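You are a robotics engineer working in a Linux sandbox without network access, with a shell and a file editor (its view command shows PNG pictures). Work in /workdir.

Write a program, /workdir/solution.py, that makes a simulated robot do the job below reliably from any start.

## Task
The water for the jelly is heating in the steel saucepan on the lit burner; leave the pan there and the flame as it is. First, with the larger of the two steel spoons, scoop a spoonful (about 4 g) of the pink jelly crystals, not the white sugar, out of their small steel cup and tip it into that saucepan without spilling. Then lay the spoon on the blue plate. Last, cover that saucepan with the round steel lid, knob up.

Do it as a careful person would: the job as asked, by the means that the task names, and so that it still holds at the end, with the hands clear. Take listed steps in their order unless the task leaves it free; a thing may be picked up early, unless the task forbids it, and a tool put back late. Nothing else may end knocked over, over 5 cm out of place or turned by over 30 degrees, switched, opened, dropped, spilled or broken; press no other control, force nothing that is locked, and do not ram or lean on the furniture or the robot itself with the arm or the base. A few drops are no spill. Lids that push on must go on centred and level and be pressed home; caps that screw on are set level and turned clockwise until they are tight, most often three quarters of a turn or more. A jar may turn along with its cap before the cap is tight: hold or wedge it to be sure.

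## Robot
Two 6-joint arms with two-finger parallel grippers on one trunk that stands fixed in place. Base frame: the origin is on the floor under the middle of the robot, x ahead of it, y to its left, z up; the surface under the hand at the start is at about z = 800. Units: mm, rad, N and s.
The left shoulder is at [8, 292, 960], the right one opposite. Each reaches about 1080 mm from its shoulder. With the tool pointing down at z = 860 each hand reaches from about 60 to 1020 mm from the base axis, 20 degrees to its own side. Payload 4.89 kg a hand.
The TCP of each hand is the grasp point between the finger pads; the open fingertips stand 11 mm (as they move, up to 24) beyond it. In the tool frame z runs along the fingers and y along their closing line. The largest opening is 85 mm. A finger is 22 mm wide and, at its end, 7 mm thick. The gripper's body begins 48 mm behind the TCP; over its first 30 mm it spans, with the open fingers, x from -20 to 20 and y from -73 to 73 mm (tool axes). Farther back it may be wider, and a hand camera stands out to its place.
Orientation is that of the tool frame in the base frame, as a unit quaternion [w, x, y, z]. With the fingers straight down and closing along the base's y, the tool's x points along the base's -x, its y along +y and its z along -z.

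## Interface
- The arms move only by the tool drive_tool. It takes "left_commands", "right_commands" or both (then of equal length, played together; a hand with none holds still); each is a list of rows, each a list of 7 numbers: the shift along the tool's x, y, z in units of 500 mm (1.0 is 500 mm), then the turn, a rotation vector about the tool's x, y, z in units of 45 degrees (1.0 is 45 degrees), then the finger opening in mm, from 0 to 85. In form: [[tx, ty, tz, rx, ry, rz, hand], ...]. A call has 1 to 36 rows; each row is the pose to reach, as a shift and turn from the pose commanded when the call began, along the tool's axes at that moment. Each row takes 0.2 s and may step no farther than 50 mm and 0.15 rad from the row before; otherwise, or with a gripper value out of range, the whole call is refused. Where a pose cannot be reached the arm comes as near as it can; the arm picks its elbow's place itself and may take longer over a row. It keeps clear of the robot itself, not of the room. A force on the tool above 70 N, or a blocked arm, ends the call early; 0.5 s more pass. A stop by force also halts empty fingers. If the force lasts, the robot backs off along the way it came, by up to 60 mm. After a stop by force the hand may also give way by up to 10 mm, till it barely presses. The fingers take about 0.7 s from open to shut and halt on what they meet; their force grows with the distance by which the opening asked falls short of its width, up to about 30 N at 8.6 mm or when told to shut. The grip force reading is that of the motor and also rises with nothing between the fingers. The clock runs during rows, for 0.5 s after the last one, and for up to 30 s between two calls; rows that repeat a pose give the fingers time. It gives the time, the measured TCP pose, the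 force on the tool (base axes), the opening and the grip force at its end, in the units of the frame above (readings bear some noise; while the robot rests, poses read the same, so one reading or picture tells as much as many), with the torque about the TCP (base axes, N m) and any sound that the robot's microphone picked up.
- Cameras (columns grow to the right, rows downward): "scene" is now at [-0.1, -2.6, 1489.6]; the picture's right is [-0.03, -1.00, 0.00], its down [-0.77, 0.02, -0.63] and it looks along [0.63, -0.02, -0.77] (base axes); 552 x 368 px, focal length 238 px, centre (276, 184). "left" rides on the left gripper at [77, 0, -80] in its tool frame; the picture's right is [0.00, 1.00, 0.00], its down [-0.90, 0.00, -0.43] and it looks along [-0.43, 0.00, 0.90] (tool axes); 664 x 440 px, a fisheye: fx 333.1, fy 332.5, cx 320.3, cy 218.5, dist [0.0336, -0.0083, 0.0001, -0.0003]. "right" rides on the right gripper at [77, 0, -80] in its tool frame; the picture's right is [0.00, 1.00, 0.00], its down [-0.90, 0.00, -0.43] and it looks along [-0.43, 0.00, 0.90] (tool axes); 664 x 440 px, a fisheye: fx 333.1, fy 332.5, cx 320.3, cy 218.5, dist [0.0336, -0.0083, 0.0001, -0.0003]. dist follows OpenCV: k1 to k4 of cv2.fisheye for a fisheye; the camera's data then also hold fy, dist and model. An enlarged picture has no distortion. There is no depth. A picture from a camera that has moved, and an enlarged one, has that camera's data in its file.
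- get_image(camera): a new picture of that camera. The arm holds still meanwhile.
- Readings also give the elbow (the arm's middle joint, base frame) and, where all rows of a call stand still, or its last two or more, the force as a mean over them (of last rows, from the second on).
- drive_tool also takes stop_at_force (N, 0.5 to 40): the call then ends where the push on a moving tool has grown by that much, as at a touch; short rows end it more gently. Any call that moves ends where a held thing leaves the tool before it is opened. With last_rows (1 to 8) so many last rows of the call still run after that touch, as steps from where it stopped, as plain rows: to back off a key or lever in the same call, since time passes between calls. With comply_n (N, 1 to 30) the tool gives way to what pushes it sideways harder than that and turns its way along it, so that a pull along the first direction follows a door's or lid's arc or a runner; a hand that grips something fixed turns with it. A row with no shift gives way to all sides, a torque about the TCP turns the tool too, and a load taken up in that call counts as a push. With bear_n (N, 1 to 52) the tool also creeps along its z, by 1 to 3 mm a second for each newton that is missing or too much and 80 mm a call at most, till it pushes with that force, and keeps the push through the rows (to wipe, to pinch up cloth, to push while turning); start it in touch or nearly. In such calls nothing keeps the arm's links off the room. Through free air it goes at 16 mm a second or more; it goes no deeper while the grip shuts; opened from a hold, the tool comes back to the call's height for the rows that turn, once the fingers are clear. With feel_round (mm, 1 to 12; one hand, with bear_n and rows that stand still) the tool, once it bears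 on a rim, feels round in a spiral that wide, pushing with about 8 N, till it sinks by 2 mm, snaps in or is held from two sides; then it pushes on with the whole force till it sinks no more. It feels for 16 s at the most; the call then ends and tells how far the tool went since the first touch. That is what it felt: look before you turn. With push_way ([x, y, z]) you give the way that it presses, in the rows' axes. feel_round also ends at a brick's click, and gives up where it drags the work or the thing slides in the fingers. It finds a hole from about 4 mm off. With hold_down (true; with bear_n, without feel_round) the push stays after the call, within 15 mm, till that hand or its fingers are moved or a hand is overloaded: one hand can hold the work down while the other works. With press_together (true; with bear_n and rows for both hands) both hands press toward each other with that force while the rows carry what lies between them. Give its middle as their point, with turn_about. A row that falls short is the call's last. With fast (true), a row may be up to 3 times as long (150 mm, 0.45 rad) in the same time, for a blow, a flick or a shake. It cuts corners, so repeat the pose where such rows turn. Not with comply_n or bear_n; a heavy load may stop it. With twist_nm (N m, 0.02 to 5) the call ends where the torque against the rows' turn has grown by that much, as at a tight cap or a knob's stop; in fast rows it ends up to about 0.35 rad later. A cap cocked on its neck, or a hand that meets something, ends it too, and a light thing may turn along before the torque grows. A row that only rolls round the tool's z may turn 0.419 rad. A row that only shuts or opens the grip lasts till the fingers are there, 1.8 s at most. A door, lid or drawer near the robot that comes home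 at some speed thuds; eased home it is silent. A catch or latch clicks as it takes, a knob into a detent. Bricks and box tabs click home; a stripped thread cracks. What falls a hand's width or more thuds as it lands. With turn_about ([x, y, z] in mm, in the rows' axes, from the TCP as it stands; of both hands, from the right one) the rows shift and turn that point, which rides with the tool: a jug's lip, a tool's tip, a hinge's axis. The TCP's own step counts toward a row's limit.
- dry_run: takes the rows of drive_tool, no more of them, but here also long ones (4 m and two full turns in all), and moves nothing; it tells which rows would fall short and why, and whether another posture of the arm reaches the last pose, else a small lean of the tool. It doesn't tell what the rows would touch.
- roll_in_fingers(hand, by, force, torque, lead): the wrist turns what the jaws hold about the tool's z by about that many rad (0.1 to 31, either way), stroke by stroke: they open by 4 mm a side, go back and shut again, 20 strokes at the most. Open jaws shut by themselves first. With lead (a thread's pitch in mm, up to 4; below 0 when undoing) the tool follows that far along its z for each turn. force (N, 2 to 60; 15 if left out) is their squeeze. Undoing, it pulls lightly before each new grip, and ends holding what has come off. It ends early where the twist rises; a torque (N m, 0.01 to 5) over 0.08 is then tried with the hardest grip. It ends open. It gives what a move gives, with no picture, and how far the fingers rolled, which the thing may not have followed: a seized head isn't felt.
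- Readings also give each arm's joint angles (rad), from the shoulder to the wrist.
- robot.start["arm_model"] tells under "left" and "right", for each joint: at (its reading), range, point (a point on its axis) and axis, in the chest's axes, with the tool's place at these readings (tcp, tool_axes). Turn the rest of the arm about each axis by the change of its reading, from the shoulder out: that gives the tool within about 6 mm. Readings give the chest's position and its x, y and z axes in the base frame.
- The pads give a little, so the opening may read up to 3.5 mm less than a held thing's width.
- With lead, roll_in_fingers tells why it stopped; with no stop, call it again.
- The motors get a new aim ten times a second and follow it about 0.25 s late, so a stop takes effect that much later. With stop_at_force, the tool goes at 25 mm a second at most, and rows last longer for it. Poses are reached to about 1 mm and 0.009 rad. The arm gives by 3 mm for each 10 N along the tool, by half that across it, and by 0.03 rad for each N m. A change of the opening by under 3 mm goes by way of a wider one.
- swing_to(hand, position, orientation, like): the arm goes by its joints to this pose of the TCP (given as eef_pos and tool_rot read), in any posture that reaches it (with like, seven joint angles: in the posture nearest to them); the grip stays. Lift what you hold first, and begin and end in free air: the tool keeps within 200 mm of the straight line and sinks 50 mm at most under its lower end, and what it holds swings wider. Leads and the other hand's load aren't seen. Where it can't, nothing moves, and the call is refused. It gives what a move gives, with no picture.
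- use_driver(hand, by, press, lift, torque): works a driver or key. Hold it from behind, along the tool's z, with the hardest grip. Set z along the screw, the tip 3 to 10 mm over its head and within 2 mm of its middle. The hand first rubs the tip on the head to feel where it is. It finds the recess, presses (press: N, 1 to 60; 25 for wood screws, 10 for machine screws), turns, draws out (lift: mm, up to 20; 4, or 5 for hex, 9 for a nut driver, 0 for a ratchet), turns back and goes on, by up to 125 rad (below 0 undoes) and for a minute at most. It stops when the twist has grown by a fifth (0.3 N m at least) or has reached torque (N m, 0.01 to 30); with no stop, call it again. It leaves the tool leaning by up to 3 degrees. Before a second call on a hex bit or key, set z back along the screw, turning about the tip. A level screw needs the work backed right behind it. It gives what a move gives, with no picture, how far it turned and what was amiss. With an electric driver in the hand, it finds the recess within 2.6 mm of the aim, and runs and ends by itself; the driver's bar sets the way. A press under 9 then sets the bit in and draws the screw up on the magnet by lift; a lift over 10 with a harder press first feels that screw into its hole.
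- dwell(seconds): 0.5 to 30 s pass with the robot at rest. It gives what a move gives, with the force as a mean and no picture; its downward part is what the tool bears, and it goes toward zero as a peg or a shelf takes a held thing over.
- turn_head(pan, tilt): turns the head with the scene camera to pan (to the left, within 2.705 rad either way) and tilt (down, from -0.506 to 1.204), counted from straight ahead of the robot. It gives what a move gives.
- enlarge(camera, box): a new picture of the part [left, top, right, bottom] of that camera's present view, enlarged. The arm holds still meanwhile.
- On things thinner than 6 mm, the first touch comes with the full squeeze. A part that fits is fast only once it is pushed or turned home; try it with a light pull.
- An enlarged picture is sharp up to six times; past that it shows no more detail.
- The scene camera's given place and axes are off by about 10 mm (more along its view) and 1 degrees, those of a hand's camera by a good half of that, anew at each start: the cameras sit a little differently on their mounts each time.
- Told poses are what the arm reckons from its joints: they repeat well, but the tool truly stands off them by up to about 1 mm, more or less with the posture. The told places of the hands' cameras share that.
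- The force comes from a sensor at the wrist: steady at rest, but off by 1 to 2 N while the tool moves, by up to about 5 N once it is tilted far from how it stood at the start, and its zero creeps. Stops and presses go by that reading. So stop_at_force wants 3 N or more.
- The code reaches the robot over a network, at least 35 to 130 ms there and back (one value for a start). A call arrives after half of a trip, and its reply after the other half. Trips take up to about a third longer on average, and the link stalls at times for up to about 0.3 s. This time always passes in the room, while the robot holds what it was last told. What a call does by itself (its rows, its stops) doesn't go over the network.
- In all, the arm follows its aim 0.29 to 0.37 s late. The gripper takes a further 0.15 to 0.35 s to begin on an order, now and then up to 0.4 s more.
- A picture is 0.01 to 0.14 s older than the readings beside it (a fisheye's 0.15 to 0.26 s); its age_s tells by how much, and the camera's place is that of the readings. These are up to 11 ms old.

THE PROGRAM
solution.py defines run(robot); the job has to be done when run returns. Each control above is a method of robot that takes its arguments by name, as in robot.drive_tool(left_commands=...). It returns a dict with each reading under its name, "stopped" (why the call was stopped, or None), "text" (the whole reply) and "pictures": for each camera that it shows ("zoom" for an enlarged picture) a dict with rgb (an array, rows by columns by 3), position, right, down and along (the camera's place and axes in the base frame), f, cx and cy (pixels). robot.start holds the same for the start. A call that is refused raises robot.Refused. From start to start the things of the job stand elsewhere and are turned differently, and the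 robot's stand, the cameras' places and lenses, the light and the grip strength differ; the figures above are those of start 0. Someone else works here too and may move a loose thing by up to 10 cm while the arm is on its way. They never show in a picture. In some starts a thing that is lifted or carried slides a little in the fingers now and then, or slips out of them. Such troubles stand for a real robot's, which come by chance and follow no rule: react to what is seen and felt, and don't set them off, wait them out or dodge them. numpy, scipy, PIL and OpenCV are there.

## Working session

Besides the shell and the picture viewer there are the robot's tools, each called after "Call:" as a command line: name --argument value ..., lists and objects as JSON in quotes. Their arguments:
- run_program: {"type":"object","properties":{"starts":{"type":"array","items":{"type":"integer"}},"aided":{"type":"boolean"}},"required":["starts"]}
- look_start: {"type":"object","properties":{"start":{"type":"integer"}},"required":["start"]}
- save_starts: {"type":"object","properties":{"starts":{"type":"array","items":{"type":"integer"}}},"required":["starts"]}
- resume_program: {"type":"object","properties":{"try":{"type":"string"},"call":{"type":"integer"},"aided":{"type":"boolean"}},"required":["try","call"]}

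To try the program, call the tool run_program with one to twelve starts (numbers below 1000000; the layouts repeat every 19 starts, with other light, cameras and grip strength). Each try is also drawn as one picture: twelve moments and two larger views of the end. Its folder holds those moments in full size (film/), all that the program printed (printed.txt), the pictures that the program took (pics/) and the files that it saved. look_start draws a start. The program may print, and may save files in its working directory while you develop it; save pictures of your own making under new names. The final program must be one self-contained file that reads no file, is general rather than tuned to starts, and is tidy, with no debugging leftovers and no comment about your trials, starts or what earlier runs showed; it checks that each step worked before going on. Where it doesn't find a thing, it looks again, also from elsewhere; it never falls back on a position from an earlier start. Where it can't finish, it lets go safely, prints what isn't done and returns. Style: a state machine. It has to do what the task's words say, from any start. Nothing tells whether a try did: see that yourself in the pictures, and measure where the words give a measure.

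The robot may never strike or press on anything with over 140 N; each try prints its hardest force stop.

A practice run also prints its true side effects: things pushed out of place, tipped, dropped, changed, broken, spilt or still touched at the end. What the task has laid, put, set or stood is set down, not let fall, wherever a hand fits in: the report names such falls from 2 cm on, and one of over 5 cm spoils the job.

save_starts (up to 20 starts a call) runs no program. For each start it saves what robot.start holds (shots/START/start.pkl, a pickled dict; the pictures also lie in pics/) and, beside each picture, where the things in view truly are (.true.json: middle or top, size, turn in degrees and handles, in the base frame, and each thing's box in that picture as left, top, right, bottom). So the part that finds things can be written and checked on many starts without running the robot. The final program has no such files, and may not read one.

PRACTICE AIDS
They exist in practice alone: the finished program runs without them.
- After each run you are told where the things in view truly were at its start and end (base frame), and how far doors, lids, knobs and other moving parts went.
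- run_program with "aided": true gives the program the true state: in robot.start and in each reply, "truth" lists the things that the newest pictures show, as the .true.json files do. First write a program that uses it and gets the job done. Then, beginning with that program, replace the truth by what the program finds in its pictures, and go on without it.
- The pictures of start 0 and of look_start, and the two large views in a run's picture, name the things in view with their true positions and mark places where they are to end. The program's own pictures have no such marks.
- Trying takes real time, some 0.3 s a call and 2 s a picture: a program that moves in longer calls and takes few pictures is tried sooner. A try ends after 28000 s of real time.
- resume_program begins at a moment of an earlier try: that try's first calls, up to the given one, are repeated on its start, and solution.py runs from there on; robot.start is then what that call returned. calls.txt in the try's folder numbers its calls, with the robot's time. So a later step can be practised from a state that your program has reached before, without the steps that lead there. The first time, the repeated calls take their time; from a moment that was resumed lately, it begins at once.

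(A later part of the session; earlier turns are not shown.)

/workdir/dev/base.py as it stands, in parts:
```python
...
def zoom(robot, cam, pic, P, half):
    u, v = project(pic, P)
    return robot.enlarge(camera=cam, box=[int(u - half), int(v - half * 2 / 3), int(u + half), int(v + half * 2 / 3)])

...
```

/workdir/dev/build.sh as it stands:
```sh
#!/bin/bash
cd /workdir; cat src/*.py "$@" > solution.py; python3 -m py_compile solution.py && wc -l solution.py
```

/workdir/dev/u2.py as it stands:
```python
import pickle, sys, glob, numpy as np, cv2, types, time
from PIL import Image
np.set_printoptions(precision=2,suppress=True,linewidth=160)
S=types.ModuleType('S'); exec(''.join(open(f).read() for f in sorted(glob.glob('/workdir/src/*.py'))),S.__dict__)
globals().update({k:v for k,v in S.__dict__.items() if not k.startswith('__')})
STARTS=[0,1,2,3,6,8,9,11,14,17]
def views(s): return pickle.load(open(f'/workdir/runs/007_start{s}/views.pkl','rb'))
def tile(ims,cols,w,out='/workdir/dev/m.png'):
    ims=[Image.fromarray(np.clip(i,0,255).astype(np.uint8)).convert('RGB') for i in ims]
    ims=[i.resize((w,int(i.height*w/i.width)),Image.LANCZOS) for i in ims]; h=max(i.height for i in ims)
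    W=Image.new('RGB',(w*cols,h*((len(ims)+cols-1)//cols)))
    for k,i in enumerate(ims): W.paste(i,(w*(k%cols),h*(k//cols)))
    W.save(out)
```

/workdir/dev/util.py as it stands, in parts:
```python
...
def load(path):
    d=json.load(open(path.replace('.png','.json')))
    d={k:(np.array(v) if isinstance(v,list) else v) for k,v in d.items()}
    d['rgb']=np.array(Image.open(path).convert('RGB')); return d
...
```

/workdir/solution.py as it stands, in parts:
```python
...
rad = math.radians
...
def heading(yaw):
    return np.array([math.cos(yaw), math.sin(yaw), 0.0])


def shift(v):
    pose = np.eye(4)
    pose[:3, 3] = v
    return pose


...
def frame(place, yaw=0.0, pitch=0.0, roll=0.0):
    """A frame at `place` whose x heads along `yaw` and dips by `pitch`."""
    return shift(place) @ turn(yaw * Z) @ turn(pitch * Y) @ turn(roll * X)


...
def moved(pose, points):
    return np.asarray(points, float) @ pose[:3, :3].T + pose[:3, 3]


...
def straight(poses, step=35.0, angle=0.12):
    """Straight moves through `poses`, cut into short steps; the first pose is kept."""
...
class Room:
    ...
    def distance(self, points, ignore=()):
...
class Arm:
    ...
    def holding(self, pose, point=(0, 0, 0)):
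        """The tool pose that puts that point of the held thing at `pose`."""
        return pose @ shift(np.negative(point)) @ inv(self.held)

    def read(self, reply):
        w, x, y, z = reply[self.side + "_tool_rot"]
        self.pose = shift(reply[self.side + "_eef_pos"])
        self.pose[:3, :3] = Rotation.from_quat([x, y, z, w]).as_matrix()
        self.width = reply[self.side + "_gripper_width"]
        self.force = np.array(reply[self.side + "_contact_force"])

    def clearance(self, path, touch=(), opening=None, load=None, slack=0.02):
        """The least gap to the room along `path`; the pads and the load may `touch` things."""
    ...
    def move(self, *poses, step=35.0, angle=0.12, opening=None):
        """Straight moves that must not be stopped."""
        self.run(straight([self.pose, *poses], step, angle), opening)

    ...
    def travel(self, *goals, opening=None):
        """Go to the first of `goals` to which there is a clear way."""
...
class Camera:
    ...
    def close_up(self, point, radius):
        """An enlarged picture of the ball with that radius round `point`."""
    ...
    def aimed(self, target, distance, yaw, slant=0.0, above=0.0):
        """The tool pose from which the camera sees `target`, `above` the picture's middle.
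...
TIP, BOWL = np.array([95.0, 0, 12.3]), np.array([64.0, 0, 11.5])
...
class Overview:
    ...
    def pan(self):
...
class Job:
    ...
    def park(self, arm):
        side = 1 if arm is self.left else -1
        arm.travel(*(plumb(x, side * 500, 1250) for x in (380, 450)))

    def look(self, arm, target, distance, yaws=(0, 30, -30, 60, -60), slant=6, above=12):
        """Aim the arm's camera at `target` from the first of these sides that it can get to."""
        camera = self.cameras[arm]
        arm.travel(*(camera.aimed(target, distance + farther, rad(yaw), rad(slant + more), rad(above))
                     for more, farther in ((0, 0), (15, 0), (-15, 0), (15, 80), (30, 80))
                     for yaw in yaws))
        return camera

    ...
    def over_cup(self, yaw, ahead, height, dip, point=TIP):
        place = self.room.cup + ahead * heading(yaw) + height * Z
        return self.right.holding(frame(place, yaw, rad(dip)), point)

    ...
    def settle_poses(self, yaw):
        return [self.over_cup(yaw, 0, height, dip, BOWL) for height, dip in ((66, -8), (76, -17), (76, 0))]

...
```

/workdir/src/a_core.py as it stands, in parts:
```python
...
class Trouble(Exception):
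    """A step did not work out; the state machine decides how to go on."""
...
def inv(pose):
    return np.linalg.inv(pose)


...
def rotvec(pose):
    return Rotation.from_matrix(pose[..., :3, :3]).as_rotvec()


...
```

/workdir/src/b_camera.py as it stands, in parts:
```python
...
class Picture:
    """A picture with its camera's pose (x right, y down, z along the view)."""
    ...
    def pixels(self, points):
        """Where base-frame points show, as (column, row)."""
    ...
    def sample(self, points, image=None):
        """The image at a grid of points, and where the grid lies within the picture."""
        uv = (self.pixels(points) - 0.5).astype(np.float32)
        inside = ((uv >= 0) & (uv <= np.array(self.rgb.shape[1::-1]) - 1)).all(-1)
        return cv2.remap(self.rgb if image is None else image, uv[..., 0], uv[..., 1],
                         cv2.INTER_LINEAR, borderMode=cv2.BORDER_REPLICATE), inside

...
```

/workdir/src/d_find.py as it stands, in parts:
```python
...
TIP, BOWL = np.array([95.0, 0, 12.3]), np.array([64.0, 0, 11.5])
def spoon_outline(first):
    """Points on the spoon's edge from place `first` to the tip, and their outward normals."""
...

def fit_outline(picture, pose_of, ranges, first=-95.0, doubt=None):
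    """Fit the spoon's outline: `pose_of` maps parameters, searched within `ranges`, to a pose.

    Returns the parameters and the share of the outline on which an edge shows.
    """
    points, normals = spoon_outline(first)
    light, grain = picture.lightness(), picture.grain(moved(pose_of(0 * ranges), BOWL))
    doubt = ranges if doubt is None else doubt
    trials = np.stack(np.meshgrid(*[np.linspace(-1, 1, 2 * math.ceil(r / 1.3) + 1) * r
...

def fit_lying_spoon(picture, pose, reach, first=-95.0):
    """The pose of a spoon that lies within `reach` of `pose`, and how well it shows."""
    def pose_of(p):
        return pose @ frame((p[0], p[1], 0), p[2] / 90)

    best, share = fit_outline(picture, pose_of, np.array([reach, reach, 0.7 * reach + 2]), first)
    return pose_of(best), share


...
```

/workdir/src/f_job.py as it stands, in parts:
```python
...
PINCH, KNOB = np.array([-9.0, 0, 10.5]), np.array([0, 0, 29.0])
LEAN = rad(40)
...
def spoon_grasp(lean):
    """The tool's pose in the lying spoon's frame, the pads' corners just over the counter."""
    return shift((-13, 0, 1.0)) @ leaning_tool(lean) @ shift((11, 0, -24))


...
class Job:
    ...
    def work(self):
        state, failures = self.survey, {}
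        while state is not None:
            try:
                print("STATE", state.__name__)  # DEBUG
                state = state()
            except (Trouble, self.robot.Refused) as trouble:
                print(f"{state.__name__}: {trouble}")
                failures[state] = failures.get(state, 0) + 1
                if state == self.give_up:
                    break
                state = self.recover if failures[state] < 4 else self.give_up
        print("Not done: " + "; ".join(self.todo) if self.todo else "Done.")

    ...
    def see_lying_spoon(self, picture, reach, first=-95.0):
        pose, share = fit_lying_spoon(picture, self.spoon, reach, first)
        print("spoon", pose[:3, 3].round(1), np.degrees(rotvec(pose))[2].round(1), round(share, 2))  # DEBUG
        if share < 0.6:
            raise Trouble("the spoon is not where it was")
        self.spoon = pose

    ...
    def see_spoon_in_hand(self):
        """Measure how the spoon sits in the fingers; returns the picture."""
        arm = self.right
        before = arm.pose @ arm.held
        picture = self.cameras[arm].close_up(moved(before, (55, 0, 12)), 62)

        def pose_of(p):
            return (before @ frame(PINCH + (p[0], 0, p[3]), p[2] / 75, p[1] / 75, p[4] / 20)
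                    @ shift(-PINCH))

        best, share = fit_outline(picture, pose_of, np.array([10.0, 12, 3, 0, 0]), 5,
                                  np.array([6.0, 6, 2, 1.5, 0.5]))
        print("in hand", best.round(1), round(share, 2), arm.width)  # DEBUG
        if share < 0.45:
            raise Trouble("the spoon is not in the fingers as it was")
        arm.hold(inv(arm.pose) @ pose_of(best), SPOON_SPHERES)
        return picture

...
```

View /workdir/dev/m.png

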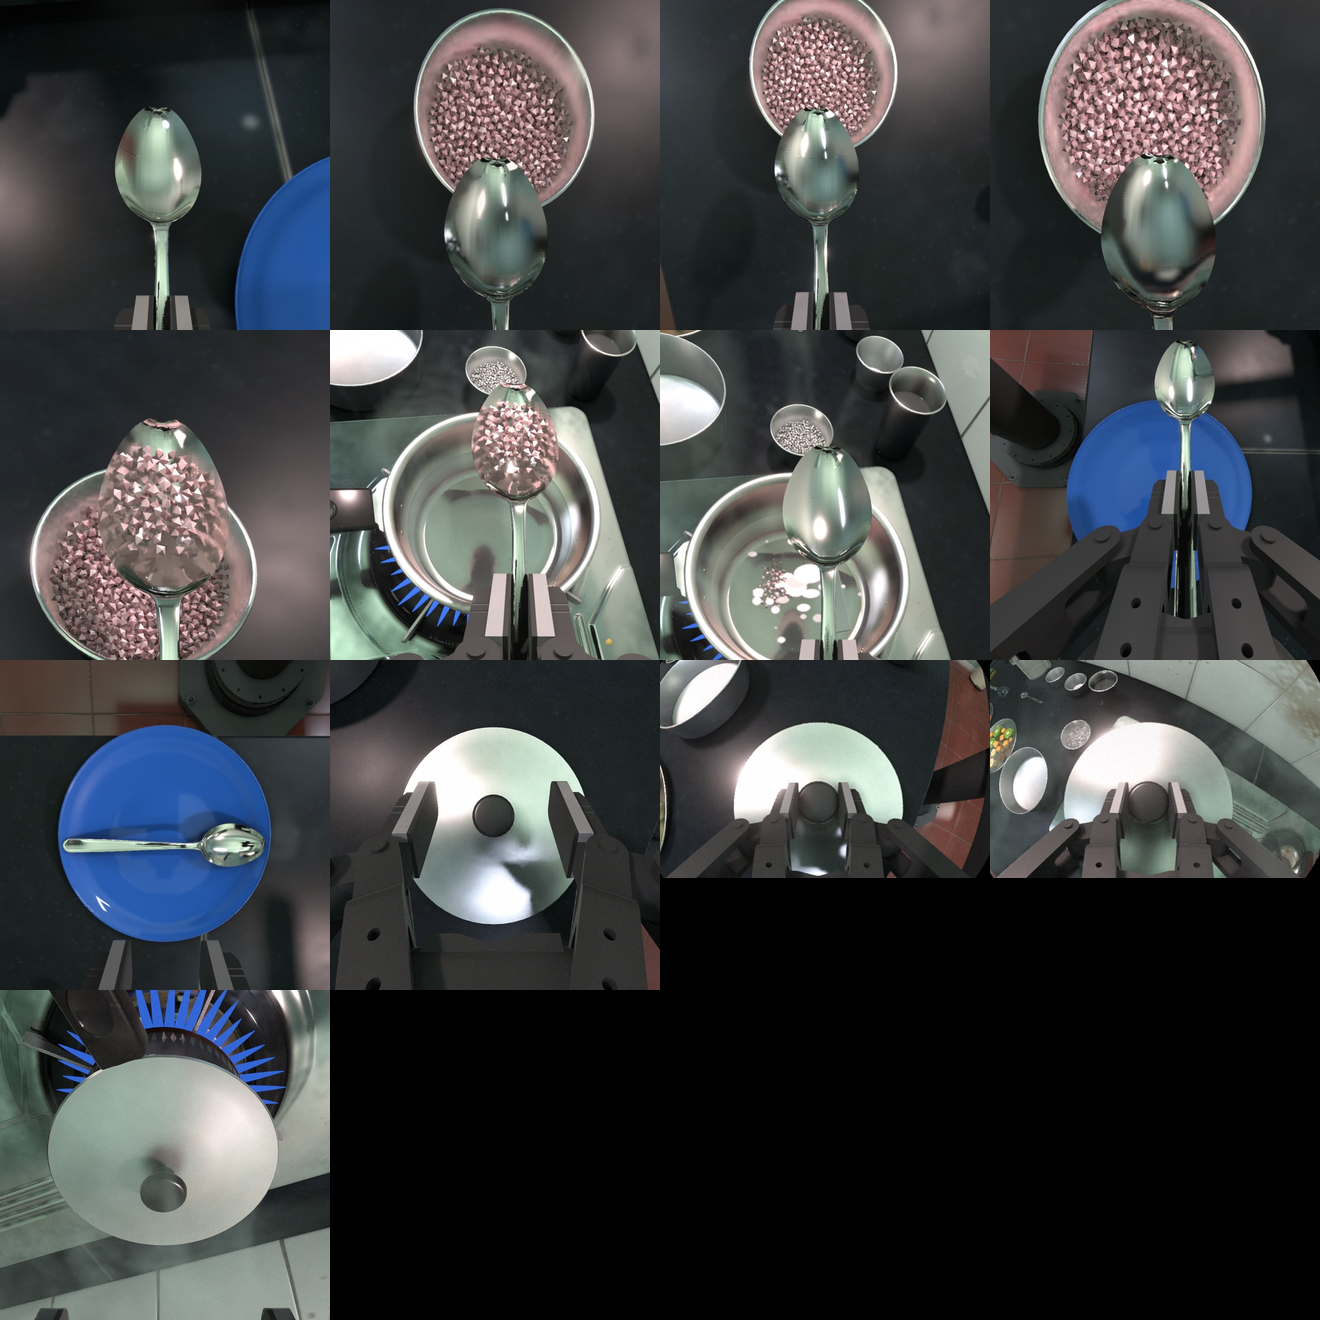

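```bash
cd /workdir && cp solution.py dev/sol_v1.py && cat > dev/x_load.py <<'EOF'


class Lab(Job):
    def __init__(self, robot):
        super().__init__(robot)
        self.k, self.zones, self.data = 0, [], []
        self.rng = np.random.default_rng(int(robot.start['pictures']['scene']['rgb'].sum()) % 100000)
        self.todo = ['a', 'b', 'c']

    def snap(self):
        arm = self.right
        p = self.cameras[arm].close_up(moved(arm.pose @ arm.held, (55, 0, 12)), 62)
        return dict(p.data, corr=self.cameras[arm].correction, spoon=arm.pose @ arm.held, tool=arm.pose)

    def weigh(self):
        import pickle
        arm, cam = self.right, self.cameras[self.right]
        yaw = self.scoop_yaw
        rec = dict(k=self.k, depth=self.depth, first=self.snap(), shed=None)
        if self.k in (1, 3):
            rec['shed'] = float(self.rng.uniform(24, 40))
            arm.move(self.over_cup(yaw, 12, 46, rec['shed'] * 0.5), self.over_cup(yaw, 12, 40, rec['shed']), step=6, angle=0.05)
            self.robot.dwell(seconds=0.7)
            arm.move(self.over_cup(yaw, 29, 52, 0), *self.settle_poses(yaw), step=6, angle=0.06)
            rec['second'] = self.snap()
        cands = []
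        for x in range(440, 640, 15):
            for y in range(-330, 330, 15):
                c = np.array([x, y, 800.])
                pts = c + np.outer([-50, 0, 50], heading(yaw))
                d = min(self.room.distance(pts + 5 * Z, ('counter',)).min(), x - (self.room.pan[0] - 490))
                if d > 42 and all(np.linalg.norm((c - z) * (1 / 75, 1 / 150, 0)) > 1 for z in self.zones):
                    cands.append((np.linalg.norm(c - self.room.cup), x, y))
        for _, x, y in sorted(cands):
            c = np.array([x, y, 800.])
            poses = [arm.holding(frame(c + a * heading(yaw) + h * Z, yaw, rad(d), rad(r)), TIP) for a, h, d, r in
                     ((45, 80, 0, 0), (45, 22, 8, 0), (42, 9, 28, 0), (-35, 8, 62, 0), (-42, 12, 66, -35), (-42, 16, 60, -60))]
            if arm.clearance(straight([arm.pose, *poses], 20, 0.1), ('counter',)) > 5: break
        else:
            return None
        self.zones.append(c)
        arm.move(poses[0], step=20, angle=0.06); arm.move(*poses[1:3], step=10, angle=0.06); arm.move(*poses[3:], step=3, angle=0.06)
        arm.move(shift(60 * Z) @ arm.pose)
        self.loaded = False
        arm.travel(*(cam.aimed(c, 215, yaw + rad(a), rad(-4), rad(-20)) for a in (90, -90)))
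        arm.travel(*(cam.aimed(c + 75 * heading(yaw + rad(a) + rad(90)) * 0, 230, yaw + rad(a), rad(30), rad(-8)) for a in (-90,))) if 0 else None
        rec['after'] = self.snap()
        self.data.append(rec); rec['zone'] = c; rec['yaw'] = yaw
        pickle.dump(self.data, open('loads.pkl', 'wb'))
        self.k += 1
        self.depth = float(self.rng.uniform(2, 4.5) if self.k in (1, 3) else self.rng.uniform(-5, 3))
        return self.scoop if self.k < 5 else None

    def work(self):
        import pickle
        super().work()
        self.park(self.right)
        arm, cam = self.left, self.cameras[self.left]
        for rec in self.data:
            self.look(arm, rec['zone'], 260, (0, 20, -20, -40), 6, 12)
            rec['count'] = dict(cam.close_up(rec['zone'], 95).data)
        pickle.dump(self.data, open('loads.pkl', 'wb'))


def run(robot):
    Lab(robot).work()
EOF
python3 - <<'EOF'
p='/workdir/dev/x_load.py'; s=open(p).read()
a=s.index("        arm.travel(*(cam.aimed(c, 215"); b=s.index("        rec['after']")
s=s[:a]+"        arm.move(poses[0])\n"+s[b:]
open(p,'w').write(s)
EOF
dev/build.sh dev/x_load.py
```

```text
1275 solution.py
```

Call:
run_program --starts '[19,2]' --aided true

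```text
start 19: the program ran to its end; ended at 242 s after 112 calls; force stops 0; side effects: spilled 9 ml or g; spoon is still touched; something was spilt; picture: runs/009_start19/film.png
truly, at the start (base frame, mm): steel spoon middle [485.0, -45.0, 809.0], turned 3.0 degrees; steel cup of jelly crystals middle [496.0, 60.0, 821.0], turned 147.0 degrees; steel saucepan middle [797.0, 6.0, 970.0], turned 175.0 degrees; side plate middle [467.0, -272.0, 810.0], turned -16.0 degrees; saucepan lid middle [493.0, 371.0, 816.0], turned -9.0 degrees; round cake mould middle [745.0, 315.0, 829.0], turned -90.0 degrees
truly, at the end (base frame, mm): steel spoon middle [376.0, -501.0, 1221.0], turned -180.0 degrees; steel cup of jelly crystals middle [496.0, 60.0, 821.0], turned 147.0 degrees; steel saucepan middle [797.0, 6.0, 970.0], turned 175.0 degrees; side plate middle [467.0, -272.0, 810.0], turned -16.0 degrees; saucepan lid middle [493.0, 371.0, 816.0], turned -9.0 degrees; left burner knob middle [679.0, 3.0, 856.0], turned to 90.0 degrees (shut 0.0, open 140.0); pan support middle [858.0, 4.0, 901.0], turned -90.0 degrees; burner head middle [858.0, 4.0, 884.0], turned -90.0 degrees; drip tray middle [858.0, 4.0, 884.0], turned -90.0 degrees; right burner knob middle [679.0, -352.0, 856.0], turned to 0.0 degrees (shut 0.0, open 140.0); gas stove middle [855.0, -188.0, 845.0], turned -90.0 degrees; pan support middle [856.0, -351.0, 901.0], turned -90.0 degrees; burner head middle [856.0, -351.0, 884.0], turned -90.0 degrees; drip tray middle [856.0, -351.0, 884.0], turned -90.0 degrees
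truly, parts that move: left burner knob turns from 0 (shut) to 140 (open) degrees: 90 at the start, 90 to 90 on the way, 90 at the end; right burner knob turns from 0 (shut) to 140 (open) degrees: 0 at the start, 0 to 0 on the way, 0 at the end; right crockery cupboard door turns from 0 (shut) to 108 (open) degrees: 0 at the start, 0 to 0 on the way, 0 at the end
STATE survey
{'cup': (0.78, array([494.,  54.])), 'plate': (0.65, array([ 470., -276.])), 'lid': (0.82, array([492., 366.])), 'spoon': (0.82, array([490., -54.]))}
STATE find_pan
pan 0.45 [872.    2.  991.5]
STATE resume
STATE calibrate_right
view 1.0 view 1.0 view 1.0 view 1.0 calibrated [495.6  58.9 841.5] [ 1.6 -3.6 11.2] 0.21
measure pan 1.0 [868.5   0.  991.5] [-3.5 -2.   0. ] 0.42
STATE take_spoon
spoon [482.3 -47.7 800. ] 3.2 0.9
spoon [485.5 -47.5 800. ] 3.2 0.88
gripped 40.0 8.4 [-1.   1.6 -0.9]
in hand [ 1.7  0.3 -2.3 -1.6  0.1] 0.6 8.4
STATE scoop
measure cup 0.82 [495.5  58.1 841.5] [-0.1 -0.8  0. ] 0.24
in hand [-1.   3.3  1.6  1.   0.5] 0.65 8.4
measure cup 0.68 [495.6  59.5 841.5] [0.1 1.4 0. ] 0.17
STATE weigh
STATE scoop
measure cup 0.82 [494.7  57.9 841.5] [-0.9 -1.6  0. ] 0.17
in hand [ 0.6  2.4 -0.   0.8 -0.1] 0.64 8.4
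measure cup 0.7 [496.2  59.1 841.5] [1.5 1.2 0. ] 0.25
STATE weigh
STATE scoop
measure cup 0.82 [494.8  56.4 841.5] [-1.4 -2.7  0. ] 0.22
in hand [ 0.1  4.  -0.6  3.2  0.1] 0.63 8.4
measure cup 0.71 [496.3  59.3 841.5] [1.6 2.9 0. ] 0.14
STATE weigh
STATE scoop
measure cup 0.78 [496.   58.1 841.5] [-0.4 -1.2  0. ] 0.23
in hand [ 1.   4.8 -0.5 -0.1 -0.3] 0.58 8.4
measure cup 0.81 [496.2  59.3 841.5] [0.2 1.2 0. ] 0.09
STATE weigh
STATE scoop
measure cup 0.78 [496.5  58.3 841.5] [ 0.3 -1.1  0. ] 0.25
in hand [-1.4 -7.3  1.8  0.3  1.3] 0.66 8.4
measure cup 0.73 [495.7  59.  841.5] [-0.8  0.8  0. ] 0.16
STATE weigh
Not done: a; b; c

start 2: the program ran to its end; ended at 260 s after 121 calls; force stops 0; side effects: spilled 4 ml or g; spoon is still touched; something was spilt; picture: runs/009_start2/film.png
truly, at the start (base frame, mm): steel spoon middle [440.0, -112.0, 809.0], turned -11.0 degrees; steel cup of jelly crystals middle [515.0, 89.0, 821.0], turned 121.0 degrees; steel saucepan middle [797.0, 6.0, 970.0], turned 175.0 degrees; side plate middle [535.0, -320.0, 810.0], turned 73.0 degrees; saucepan lid middle [504.0, 361.0, 816.0], turned -59.0 degrees; left burner knob middle [679.0, 3.0, 856.0], turned to 90.0 degrees (shut 0.0, open 140.0)
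truly, at the end (base frame, mm): steel spoon middle [375.0, -499.0, 1222.0], turned 180.0 degrees; steel cup of jelly crystals middle [515.0, 89.0, 821.0], turned 121.0 degrees; steel saucepan middle [797.0, 6.0, 970.0], turned 175.0 degrees; side plate middle [535.0, -320.0, 810.0], turned 73.0 degrees; saucepan lid middle [504.0, 361.0, 816.0], turned -59.0 degrees; left burner knob middle [679.0, 3.0, 856.0], turned to 90.0 degrees (shut 0.0, open 140.0); pan support middle [858.0, 4.0, 901.0], turned -90.0 degrees; burner head middle [858.0, 4.0, 884.0], turned -90.0 degrees; drip tray middle [858.0, 4.0, 884.0], turned -90.0 degrees; right burner knob middle [679.0, -352.0, 856.0], turned to 0.0 degrees (shut 0.0, open 140.0); gas stove middle [855.0, -188.0, 845.0], turned -90.0 degrees
truly, parts that move: left burner knob turns from 0 (shut) to 140 (open) degrees: 90 at the start, 90 to 90 on the way, 90 at the end; right burner knob turns from 0 (shut) to 140 (open) degrees: 0 at the start, 0 to 0 on the way, 0 at the end; right crockery cupboard door turns from 0 (shut) to 108 (open) degrees: 0 at the start, 0 to 0 on the way, 0 at the end
STATE survey
{'cup': (0.85, array([520., 104.])), 'plate': (0.7, array([ 538., -332.])), 'lid': (0.82, array([512., 366.])), 'spoon': (0.84, array([ 448., -124.]))}
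STATE find_pan
pan 0.74 [872.   -8.  991.5]
STATE resume
STATE calibrate_right
view 1.0 view 1.0 view 1.0 view 1.0 calibrated [514.7  89.8 841.5] [ 8.5 -1.6 -1.9] 0.13
measure pan 1.0 [8.660e+02 1.000e-01 9.915e+02] [-6.   8.1  0. ] 0.3
STATE take_spoon
spoon [ 440.  -112.6  800. ] -11.6 0.85
spoon [ 440.4 -111.   800. ] -11.7 0.87
gripped 40.0 8.4 [-3.  -1.   0.9]
in hand [-1.  -1.2 -0.6  1.8 -1.9] 0.92 8.4
STATE scoop
measure cup 0.82 [517.7  88.2 841.5] [ 3.  -1.6  0. ] 0.11
in hand [ 1.1  9.  -1.   1.7 -0.1] 0.69 8.4
measure cup 0.82 [516.5  89.4 841.5] [-1.1  1.2  0. ] 0.05
STATE weigh
STATE scoop
measure cup 0.8 [516.2  88.5 841.5] [-0.4 -0.9  0. ] 0.09
in hand [1.2 4.9 1.2 0.5 0. ] 0.66 8.4
measure cup 0.83 [517.3  89.3 841.5] [1.1 0.8 0. ] 0.13
STATE weigh
STATE scoop
measure cup 0.79 [516.7  88.8 841.5] [-0.5 -0.5  0. ] 0.08
in hand [ 0.5  0.8 -0.   0.2 -0.1] 0.65 8.4
measure cup 0.87 [516.7  89.1 841.5] [-0.   0.3  0. ] 0.03
STATE weigh
STATE scoop
measure cup 0.79 [516.8  88.  841.5] [ 0.  -1.1  0. ] 0.16
in hand [ 0.  -2.6  0.1 -0.9  1. ] 0.69 8.4
measure cup 0.83 [516.2  89.4 841.5] [-0.5  1.4  0. ] 0.06
STATE weigh
STATE scoop
measure cup 0.79 [515.8  88.5 841.5] [-0.4 -0.8  0. ] 0.1
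in hand [ 0.4  2.3  0.4  0.6 -0.3] 0.63 8.4
measure cup 0.83 [516.1  89.1 841.5] [0.3 0.6 0. ] 0.03
STATE weigh
Not done: a; b; c
```

```bash
cd /workdir/dev && cat > v_loads.py <<'EOF'
from u2 import *
def pic(d): return Picture(d,d.get('corr',np.eye(4)))
def draw(d,pose=None,crop=None):
    p=pic(d); im=np.ascontiguousarray(d['rgb']).copy(); pts,_=spoon_outline(5)
    for u,v in p.pixels(moved(d['spoon'] if pose is None else pose,pts)): cv2.circle(im,(int(u),int(v)),2,(255,255,0),-1)
    return im
if __name__=='__main__':
    ims=[]
    for f in sys.argv[1:]:
        D=pickle.load(open(f'/workdir/runs/{f}/loads.pkl','rb'))
        print([(r['k'],round(r['depth'],1),r['shed'] and round(r['shed'])) for r in D])
        ims+=[draw(r['first']) for r in D]+[r['count']['rgb'] for r in D]
    tile(ims,5,280)
EOF
python3 v_loads.py 009_start19 009_start2
```

```text
[(0, 0.0, None), (1, 3.8, 29), (2, -3.5, None), (3, 4.4, 25)]
[(0, 0.0, None), (1, 2.1, 24), (2, -4.9, None), (3, 4.1, 28), (4, 2.8, None)]
```

View /workdir/dev/m.png

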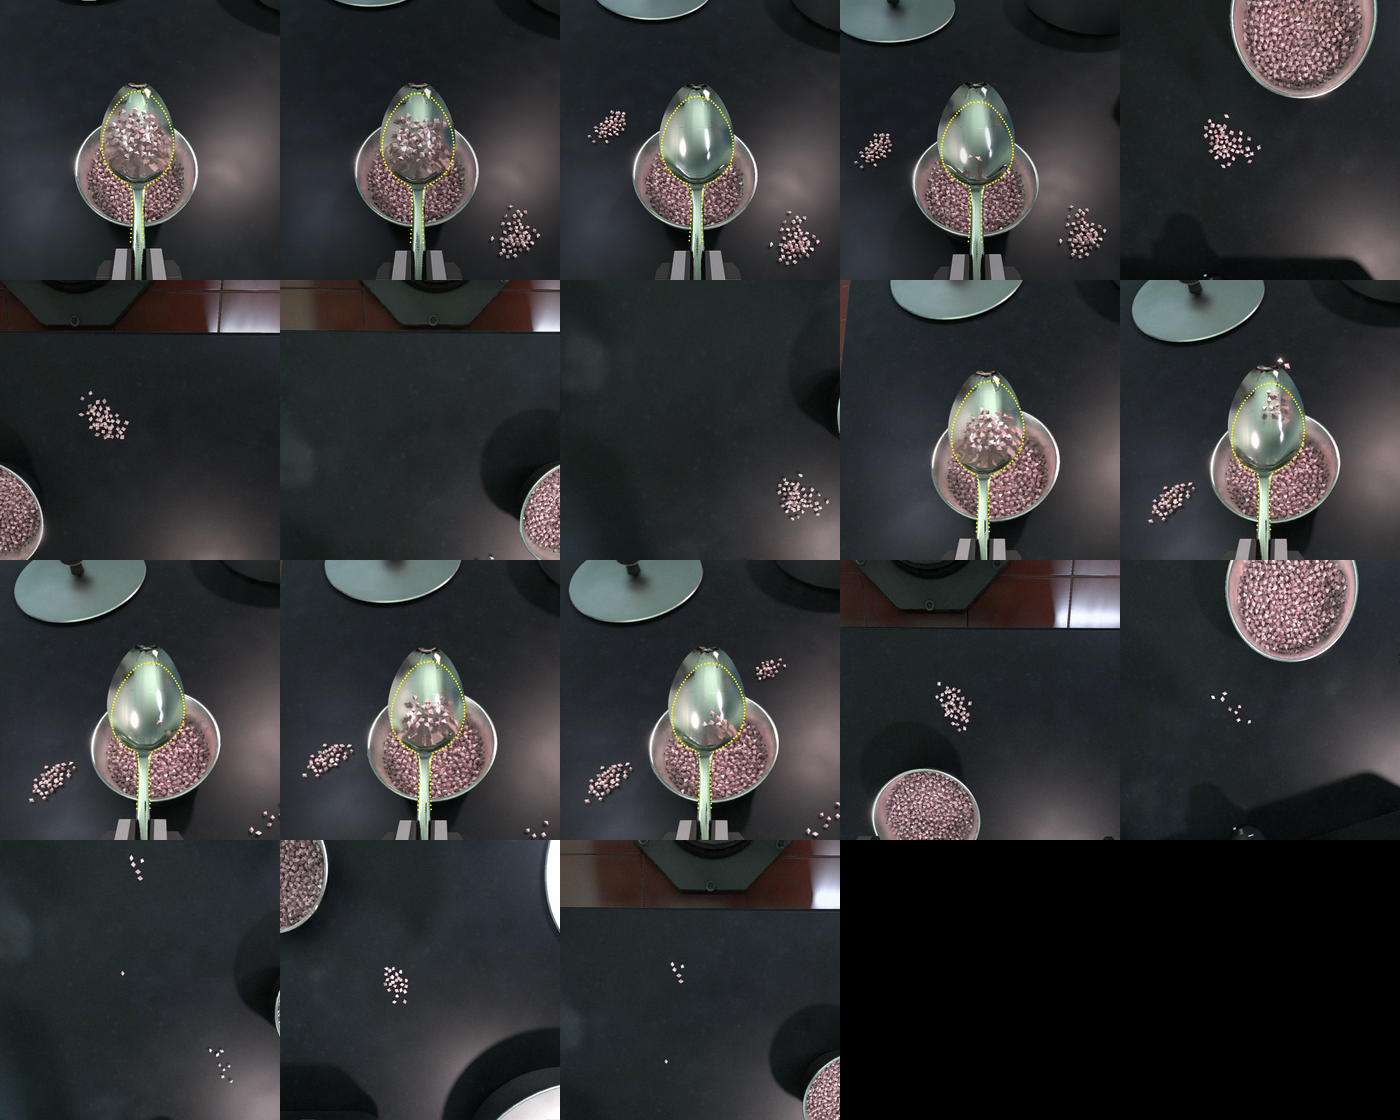

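```bash
cd /workdir && python3 - <<'EOF'
p='src/d_find.py'; s=open(p).read()
a=s.index("def fit_outline("); b=s.index("def fit_lying_spoon(")
s=s[:a]+'''def sharp_edges(picture):
    """Edges as complex numbers: size 1 if sharp, angle twice the gradient's.

    What steel mirrors is blurred, so those edges count for little.
    """
    colours = np.log(picture.rgb + 25)

    def squared_slopes(blur):
        down, right = np.gradient(cv2.GaussianBlur(colours, (0, 0), blur), axis=(0, 1))
        return ((right + 1j * down) ** 2).mean(-1)

    fine, coarse = squared_slopes(1.0), squared_slopes(3.0)
    excess = np.sqrt(np.abs(fine)) - np.sqrt(np.abs(coarse))
    return fine / (np.abs(fine) + 1e-9) * np.tanh(np.maximum(excess, 0) / 0.02)


def fit_outline(picture, pose_of, ranges, first=-95.0):
    """Fit the spoon's outline: `pose_of` maps parameters, searched within `ranges`, to a pose.

    Returns the parameters and the share of the outline on which an edge shows.
    """
    points, normals = spoon_outline(first)
    edges = sharp_edges(picture)
    edges = np.dstack([edges.real, edges.imag]).astype(np.float32)
    best, ranges = np.zeros(len(ranges)), np.array(ranges, float)
    grain = picture.grain(moved(pose_of(best), BOWL))
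    for step in (max(1.0, ranges.max() / 14), 0.5, 0.25):
        pose = pose_of(best)
        places = moved(pose, points)
        slopes = np.stack([moved(pose_of(best + e), points) - places for e in np.eye(len(best))])
        trials = np.stack(np.meshgrid(*[np.linspace(-r, r, 2 * math.ceil(r / step) + 1)
                                        for r in ranges]), axis=-1).reshape(-1, len(best))
        along = (picture.pixels(moved(pose, points + np.cross(Z, normals)))
                 - picture.pixels(places)) @ (1, 1j)
        across = -(along / np.abs(along)) ** 2
        blur = max(0.6 * step / grain, 0.8)
        soft = cv2.GaussianBlur(edges, (0, 0), blur) * math.hypot(1, blur)
        found = picture.sample(places + np.einsum("tp,pnk->tnk", trials, slopes), soft)[0]
        agree = np.minimum(found[..., 0] * across.real + found[..., 1] * across.imag, 1)
        winner = agree.mean(1).argmax()
        best, ranges = best + trials[winner], np.minimum(ranges, 3 * step)
    return best, (agree[winner] > 0.25).mean()


'''+s[b:]
s=s.replace("fit_outline(picture, pose_of, np.array([reach, reach, 0.7 * reach + 2]), first)","fit_outline(picture, pose_of, (reach, reach, 0.7 * reach + 2), first)")
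open(p,'w').write(s)
EOF
cat > dev/t_hand.py <<'EOF'
from v_loads import *
import json,os
def load_pic(path,corr):
    d=json.load(open(path[:-4]+'.json')); d['rgb']=np.array(Image.open(path).convert('RGB')); d['corr']=corr; return d
def fit(p,before,R=(10,12,3)):
    def pose_of(q): return before@frame(PINCH+(q[0],0,0),q[2]/75,q[1]/75)@shift(-PINCH)
    b,sh=fit_outline(p,pose_of,R,5); return b,sh,pose_of(b)
if __name__=='__main__':
  ims=[]
  for f in sys.argv[1:]:
    D=pickle.load(open(f'/workdir/runs/{f}/loads.pkl','rb')); corr=D[0]['first']['corr']
    mount=inv(D[0]['first']['tool'])@pic(D[0]['first']).told
    for path in sorted(glob.glob(f'/workdir/runs/{f}/pics/*zoom.png'))[7:-4]:
        d=load_pic(path,corr); p=pic(d)
        # tool pose from camera position & earlier mount is not available for zoom axes; use position + same box
        same=[r[k] for r in D for k in ('first','after') if np.linalg.norm(np.array(r[k]['position'])-d['position'])<0.01]
        if not same: continue
        before=same[0]['tool']@inv(spoon_grasp(LEAN))
        t=time.time(); b,sh,pose=fit(p,before); print(os.path.basename(path),b,round(sh,2),round(time.time()-t,1))
        ims.append(draw(d,pose)[130:530,130:530])
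  tile(ims[::3],4,330)
EOF
cd dev; cat ../runs/009_start2/pics/0[5-6]*zoom.json | head -c 700; echo; python3 t_hand.py 009_start19 009_start2
```

```text
{"position": [439.7, 59.6, 1000.6], "right": [0.9854, -0.138, -0.1], "down": [-0.1646, -0.9227, -0.3488], "along": [-0.0441, 0.3601, -0.9319], "f": 641.7, "cx": 378.6, "cy": 518.5, "age_s": 0.203}{"position": [505.7, 23.0, 1033.5], "right": [0.9272, -0.3604, -0.102], "down": [-0.3462, -0.9286, 0.1336], "along": [-0.1429, -0.0885, -0.9858], "f": 777.3, "cx": 356.1, "cy": 684.7, "age_s": 0.195}{"position": [505.7, 22.9, 1033.5], "right": [0.9274, -0.3601, -0.102], "down": [-0.346, -0.9287, 0.1333], "along": [-0.1427, -0.0883, -0.9858], "f": 641.7, "cx": 378.6, "cy": 518.5, "age_s": 0.191}{"position": [535.0, 103.5, 1026.2], "right": [0.9111, -0.4054, -0.0745], "down": [-0.3128, -0.7976, 0.5157
048_zoom.png [ 2.  -0.5  0. ] 0.67 0.1
056_zoom.png [ 0.5  -1.   -0.25] 0.75 0.1
066_zoom.png [ 1.5  -0.75 -0.25] 0.67 0.1
079_zoom.png [ 0.75 -0.75 -0.5 ] 0.83 0.1
089_zoom.png [ 2.5  0.5 -0.5] 0.66 0.1
097_zoom.png [ 1.   -0.5  -0.25] 0.75 0.1
106_zoom.png [ 1.75  0.25 -0.5 ] 0.64 0.1
119_zoom.png [ 1.5   0.25 -0.25] 0.67 0.1
048_zoom.png [ 0.75 -1.25 -1.5 ] 0.81 0.1
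056_zoom.png [ 1.   -0.5  -1.75] 0.91 0.1
066_zoom.png [ 1.25 -1.   -1.5 ] 0.79 0.1
079_zoom.png [ 0.75 -1.   -1.5 ] 0.86 0.1
089_zoom.png [ 1.75  0.   -1.25] 0.84 0.1
098_zoom.png [ 0.75 -0.25 -1.25] 0.92 0.1
108_zoom.png [ 1.25 -0.5  -1.25] 0.79 0.1
120_zoom.png [ 1.   -0.25 -1.5 ] 0.92 0.1
129_zoom.png [ 1.75  0.   -1.  ] 0.84 0.1
137_zoom.png [ 1.25  0.   -1.5 ] 0.93 0.1
```

```bash
cd /workdir/dev && cat > t_hand2.py <<'EOF'
from t_hand import *
for f in sys.argv[1:]:
    D=pickle.load(open(f'/workdir/runs/{f}/loads.pkl','rb')); corr=D[0]['first']['corr']
    mount=inv(D[0]['first']['tool'])@pic(D[0]['first']).told
    out=[]
    for path in sorted(glob.glob(f'/workdir/runs/{f}/pics/*zoom.png'))[7:-4]:
        d=load_pic(path,corr); p=pic(d); before=p.told@inv(mount)@inv(spoon_grasp(LEAN))
        b,sh,pose=fit(p,before); out.append(f"{os.path.basename(path)[:3]} {b} {sh:.2f}")
    print(' | '.join(out))
CORR=pickle.load(open('/workdir/dev/corr.pkl','rb'))
rng=np.random.default_rng(0)
for s in STARTS:
    v=views(s)
    if 'spoon0' not in v: continue
    p=Picture(v['spoon0'],CORR[s,'cup']); t=v['truth']['steel spoon']; T=frame([*t['centre'][:2],800],rad(t['yaw'])); o=[]
    for k in range(2):
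        t0=time.time(); pose,sh=fit_lying_spoon(p,T@frame((*rng.uniform(-17,17,2),0),rng.uniform(-.12,.12)),20); e=inv(T)@pose
        o.append(f"{e[:2,3]} {np.degrees(rotvec(e)[2]):.1f} sh {sh:.2f} t{time.time()-t0:.1f}")
    pose,sh=fit_lying_spoon(p,T@frame((0,60,0),0),20); o.append(f'miss {sh:.2f}')
    pose,sh=fit_lying_spoon(p,T@frame((45,0,0),0),20); o.append(f'miss {sh:.2f}')
    print(s,*o)
EOF
python3 t_hand2.py 009_start19 009_start2
```

```text
036 [ 1.   -2.   -0.25] 0.67 | 040 [ 1.5 -1.   0. ] 0.70 | 041 [ 0.25 -2.    0.  ] 0.69 | 044 [ 0.75 -0.5  -0.5 ] 0.59 | 048 [ 2.  -0.5  0. ] 0.67 | 056 [ 0.75 -1.5  -0.25] 0.75 | 059 [ 1.75 -0.25 -0.25] 0.75 | 060 [ 0.75 -1.   -0.25] 0.73 | 062 [ 1.5  -0.5  -0.25] 0.73 | 066 [ 1.75 -0.5  -0.25] 0.68 | 072 [ 1.5  -0.5  -0.25] 0.67 | 079 [ 1.  -1.  -0.5] 0.84 | 081 [ 1.   -0.75 -0.5 ] 0.75 | 082 [ 2.    0.   -0.25] 0.74 | 085 [ 0.75 -1.   -0.25] 0.72 | 089 [ 0.75 -1.   -0.25] 0.65 | 097 [ 1.   -0.5  -0.25] 0.75 | 099 [ 1.5   0.   -0.25] 0.70 | 100 [ 1.25  0.   -0.25] 0.71 | 102 [ 1.   -0.5  -0.25] 0.68 | 106 [ 2.    0.25 -0.25] 0.65 | 111 [ 2.    0.25 -0.25] 0.66 | 119 [ 1.75  0.25 -0.25] 0.69 | 121 [ 1.75  0.75 -0.5 ] 0.71 | 122 [ 1.25  0.25 -0.5 ] 0.74 | 125 [ 1.5  -0.25 -0.5 ] 0.70 | 128 [ 2.    0.5  -0.25] 0.61
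036 [ 0.25 -1.75 -1.25] 0.84 | 040 [ 0.75 -1.   -1.5 ] 0.86 | 041 [ 0.25 -1.   -1.5 ] 0.80 | 044 [ 0.5 -1.  -1.5] 0.81 | 048 [ 0.75 -1.25 -1.5 ] 0.81 | 056 [ 0.75 -1.25 -1.5 ] 0.91 | 059 [ 0.5 -1.  -1.5] 0.80 | 060 [ 0.5 -1.  -1.5] 0.83 | 062 [ 0.75 -0.75 -1.5 ] 0.77 | 066 [ 1.   -0.75 -1.5 ] 0.79 | 071 [ 1.25 -0.5  -1.5 ] 0.86 | 079 [ 0.5  -1.25 -1.5 ] 0.88 | 081 [ 1.   -0.25 -1.5 ] 0.83 | 082 [ 0.75 -0.25 -1.5 ] 0.86 | 085 [ 1.25 -0.25 -1.5 ] 0.71 | 089 [ 1.5  -0.25 -1.5 ] 0.89 | 098 [ 0.75 -0.75 -1.5 ] 0.88 | 100 [ 1.   -0.25 -1.5 ] 0.80 | 101 [ 0.75 -0.25 -1.5 ] 0.79 | 104 [ 1.   -0.25 -1.5 ] 0.73 | 108 [ 1.   -0.75 -1.5 ] 0.84 | 112 [ 1.   -0.75 -1.5 ] 0.87 | 120 [ 1.   -0.75 -1.25] 0.93 | 122 [ 1.25 -0.25 -1.25] 0.89 | 123 [ 1.25 -0.25 -1.25] 0.89 | 125 [ 1.5   0.25 -1.25] 0.84 | 129 [ 2.    0.25 -1.25] 0.88 | 137 [ 1.25 -0.25 -1.25] 0.94 | 141 [ 4.25  5.25 -3.5 ] 0.31
0 [ 1.2 -2.4] 0.0 sh 0.98 t0.7 [ 1.13 -2.44] 0.0 sh 0.98 t0.4 miss 0.22 miss 0.55
1 [0.36 1.1 ] 0.7 sh 0.92 t0.4 [0.47 1.2 ] 0.8 sh 0.92 t0.6 miss 0.20 miss 0.45
2 [ 1.03 -0.26] 1.0 sh 0.97 t0.4 [ 1.   -0.14] 1.0 sh 0.97 t0.4 miss 0.16 miss 0.58
3 [ 0.92 -2.07] 0.3 sh 0.97 t0.4 [ 0.84 -2.04] 0.3 sh 0.97 t0.4 miss 0.13 miss 0.50
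6 [ 2.11 -0.82] 1.6 sh 0.89 t0.4 [ 2.31 -0.87] 1.5 sh 0.89 t0.4 miss 0.11 miss 0.51
8 [-0.83 -1.96] 0.4 sh 0.97 t0.5 [-0.92 -1.86] 0.4 sh 0.98 t0.4 miss 0.35 miss 0.46
9 [-2.96 -2.09] -0.1 sh 0.96 t0.4 [-2.9  -2.19] -0.0 sh 0.96 t0.5 miss 0.12 miss 0.46
11 [ 0.47 -0.68] -0.3 sh 0.95 t0.4 [ 0.4  -0.61] -0.3 sh 0.94 t0.4 miss 0.08 miss 0.57
14 [-1.24 -2.37] -1.3 sh 0.95 t0.4 [-1.38 -2.36] -1.3 sh 0.96 t0.4 miss 0.10 miss 0.48
17 [ 1.   -0.77] -0.1 sh 0.97 t0.4 [ 0.93 -0.73] -0.1 sh 0.98 t0.4 miss 0.12 miss 0.49
```

```bash
cd /workdir && python3 - <<'EOF'
p='src/f_job.py'; s=open(p).read()
a=s.index("        def pose_of(p):\n            return (before"); b=s.index('        print("in hand"')
s=s[:a]+'''        def pose_of(p):
            return before @ frame(PINCH + p[0] * X, p[2] / 75, p[1] / 75) @ shift(-PINCH)

        best, share = fit_outline(picture, pose_of, (12, 16, 3), 5)
'''+s[b:]
s=s.replace('''        if share < 0.6:
            raise Trouble("the spoon is not where it was")''','''        if share < 0.68:
            raise Trouble("the spoon is not where it was")''')
s=s.replace('''                print("STATE", state.__name__)  # DEBUG''','''                print(f"[{state.__name__}]", end=" ")  # DEBUG''')
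open(p,'w').write(s)
p='dev/x_load.py'; s=open(p).read()
s=s.replace("((45, 80, 0, 0), (45, 22, 8, 0), (42, 9, 28, 0), (-35, 8, 62, 0), (-42, 12, 66, -35), (-42, 16, 60, -60))","((50, 80, 0, 0), (50, 22, 8, 0), (48, 11, 30, 0), (-40, 10, 60, 0), (-46, 12, 66, -35), (-46, 16, 60, -60))")
s=s.replace("self.rng.uniform(2, 4.5) if self.k in (1, 3) else self.rng.uniform(-5, 3))","self.rng.uniform(2, 4.5) if self.k in (1, 3) else self.rng.uniform(-3, 2.5))")
s=s.replace("rec['shed'] = float(self.rng.uniform(24, 40))","rec['shed'] = float(self.rng.uniform(24, 42))")
s=s.replace('''        else:
            return None
''','''        else:
            arm.move(self.over_cup(yaw, 5, 45, 30), self.over_cup(yaw, 0, 42, 70), step=6, angle=0.08)
            return None
''')
s+='''

import builtins
def print(*a, **k):
    text = ' '.join(str(v) for v in a)
    with open('log.txt', 'a') as f: f.write(text + k.get('end', '\\n'))
    if ': ' in text and not text.startswith('{'): builtins.print(text)
'''
open(p,'w').write(s)
EOF
dev/build.sh dev/x_load.py
```

```text
1287 solution.py
```

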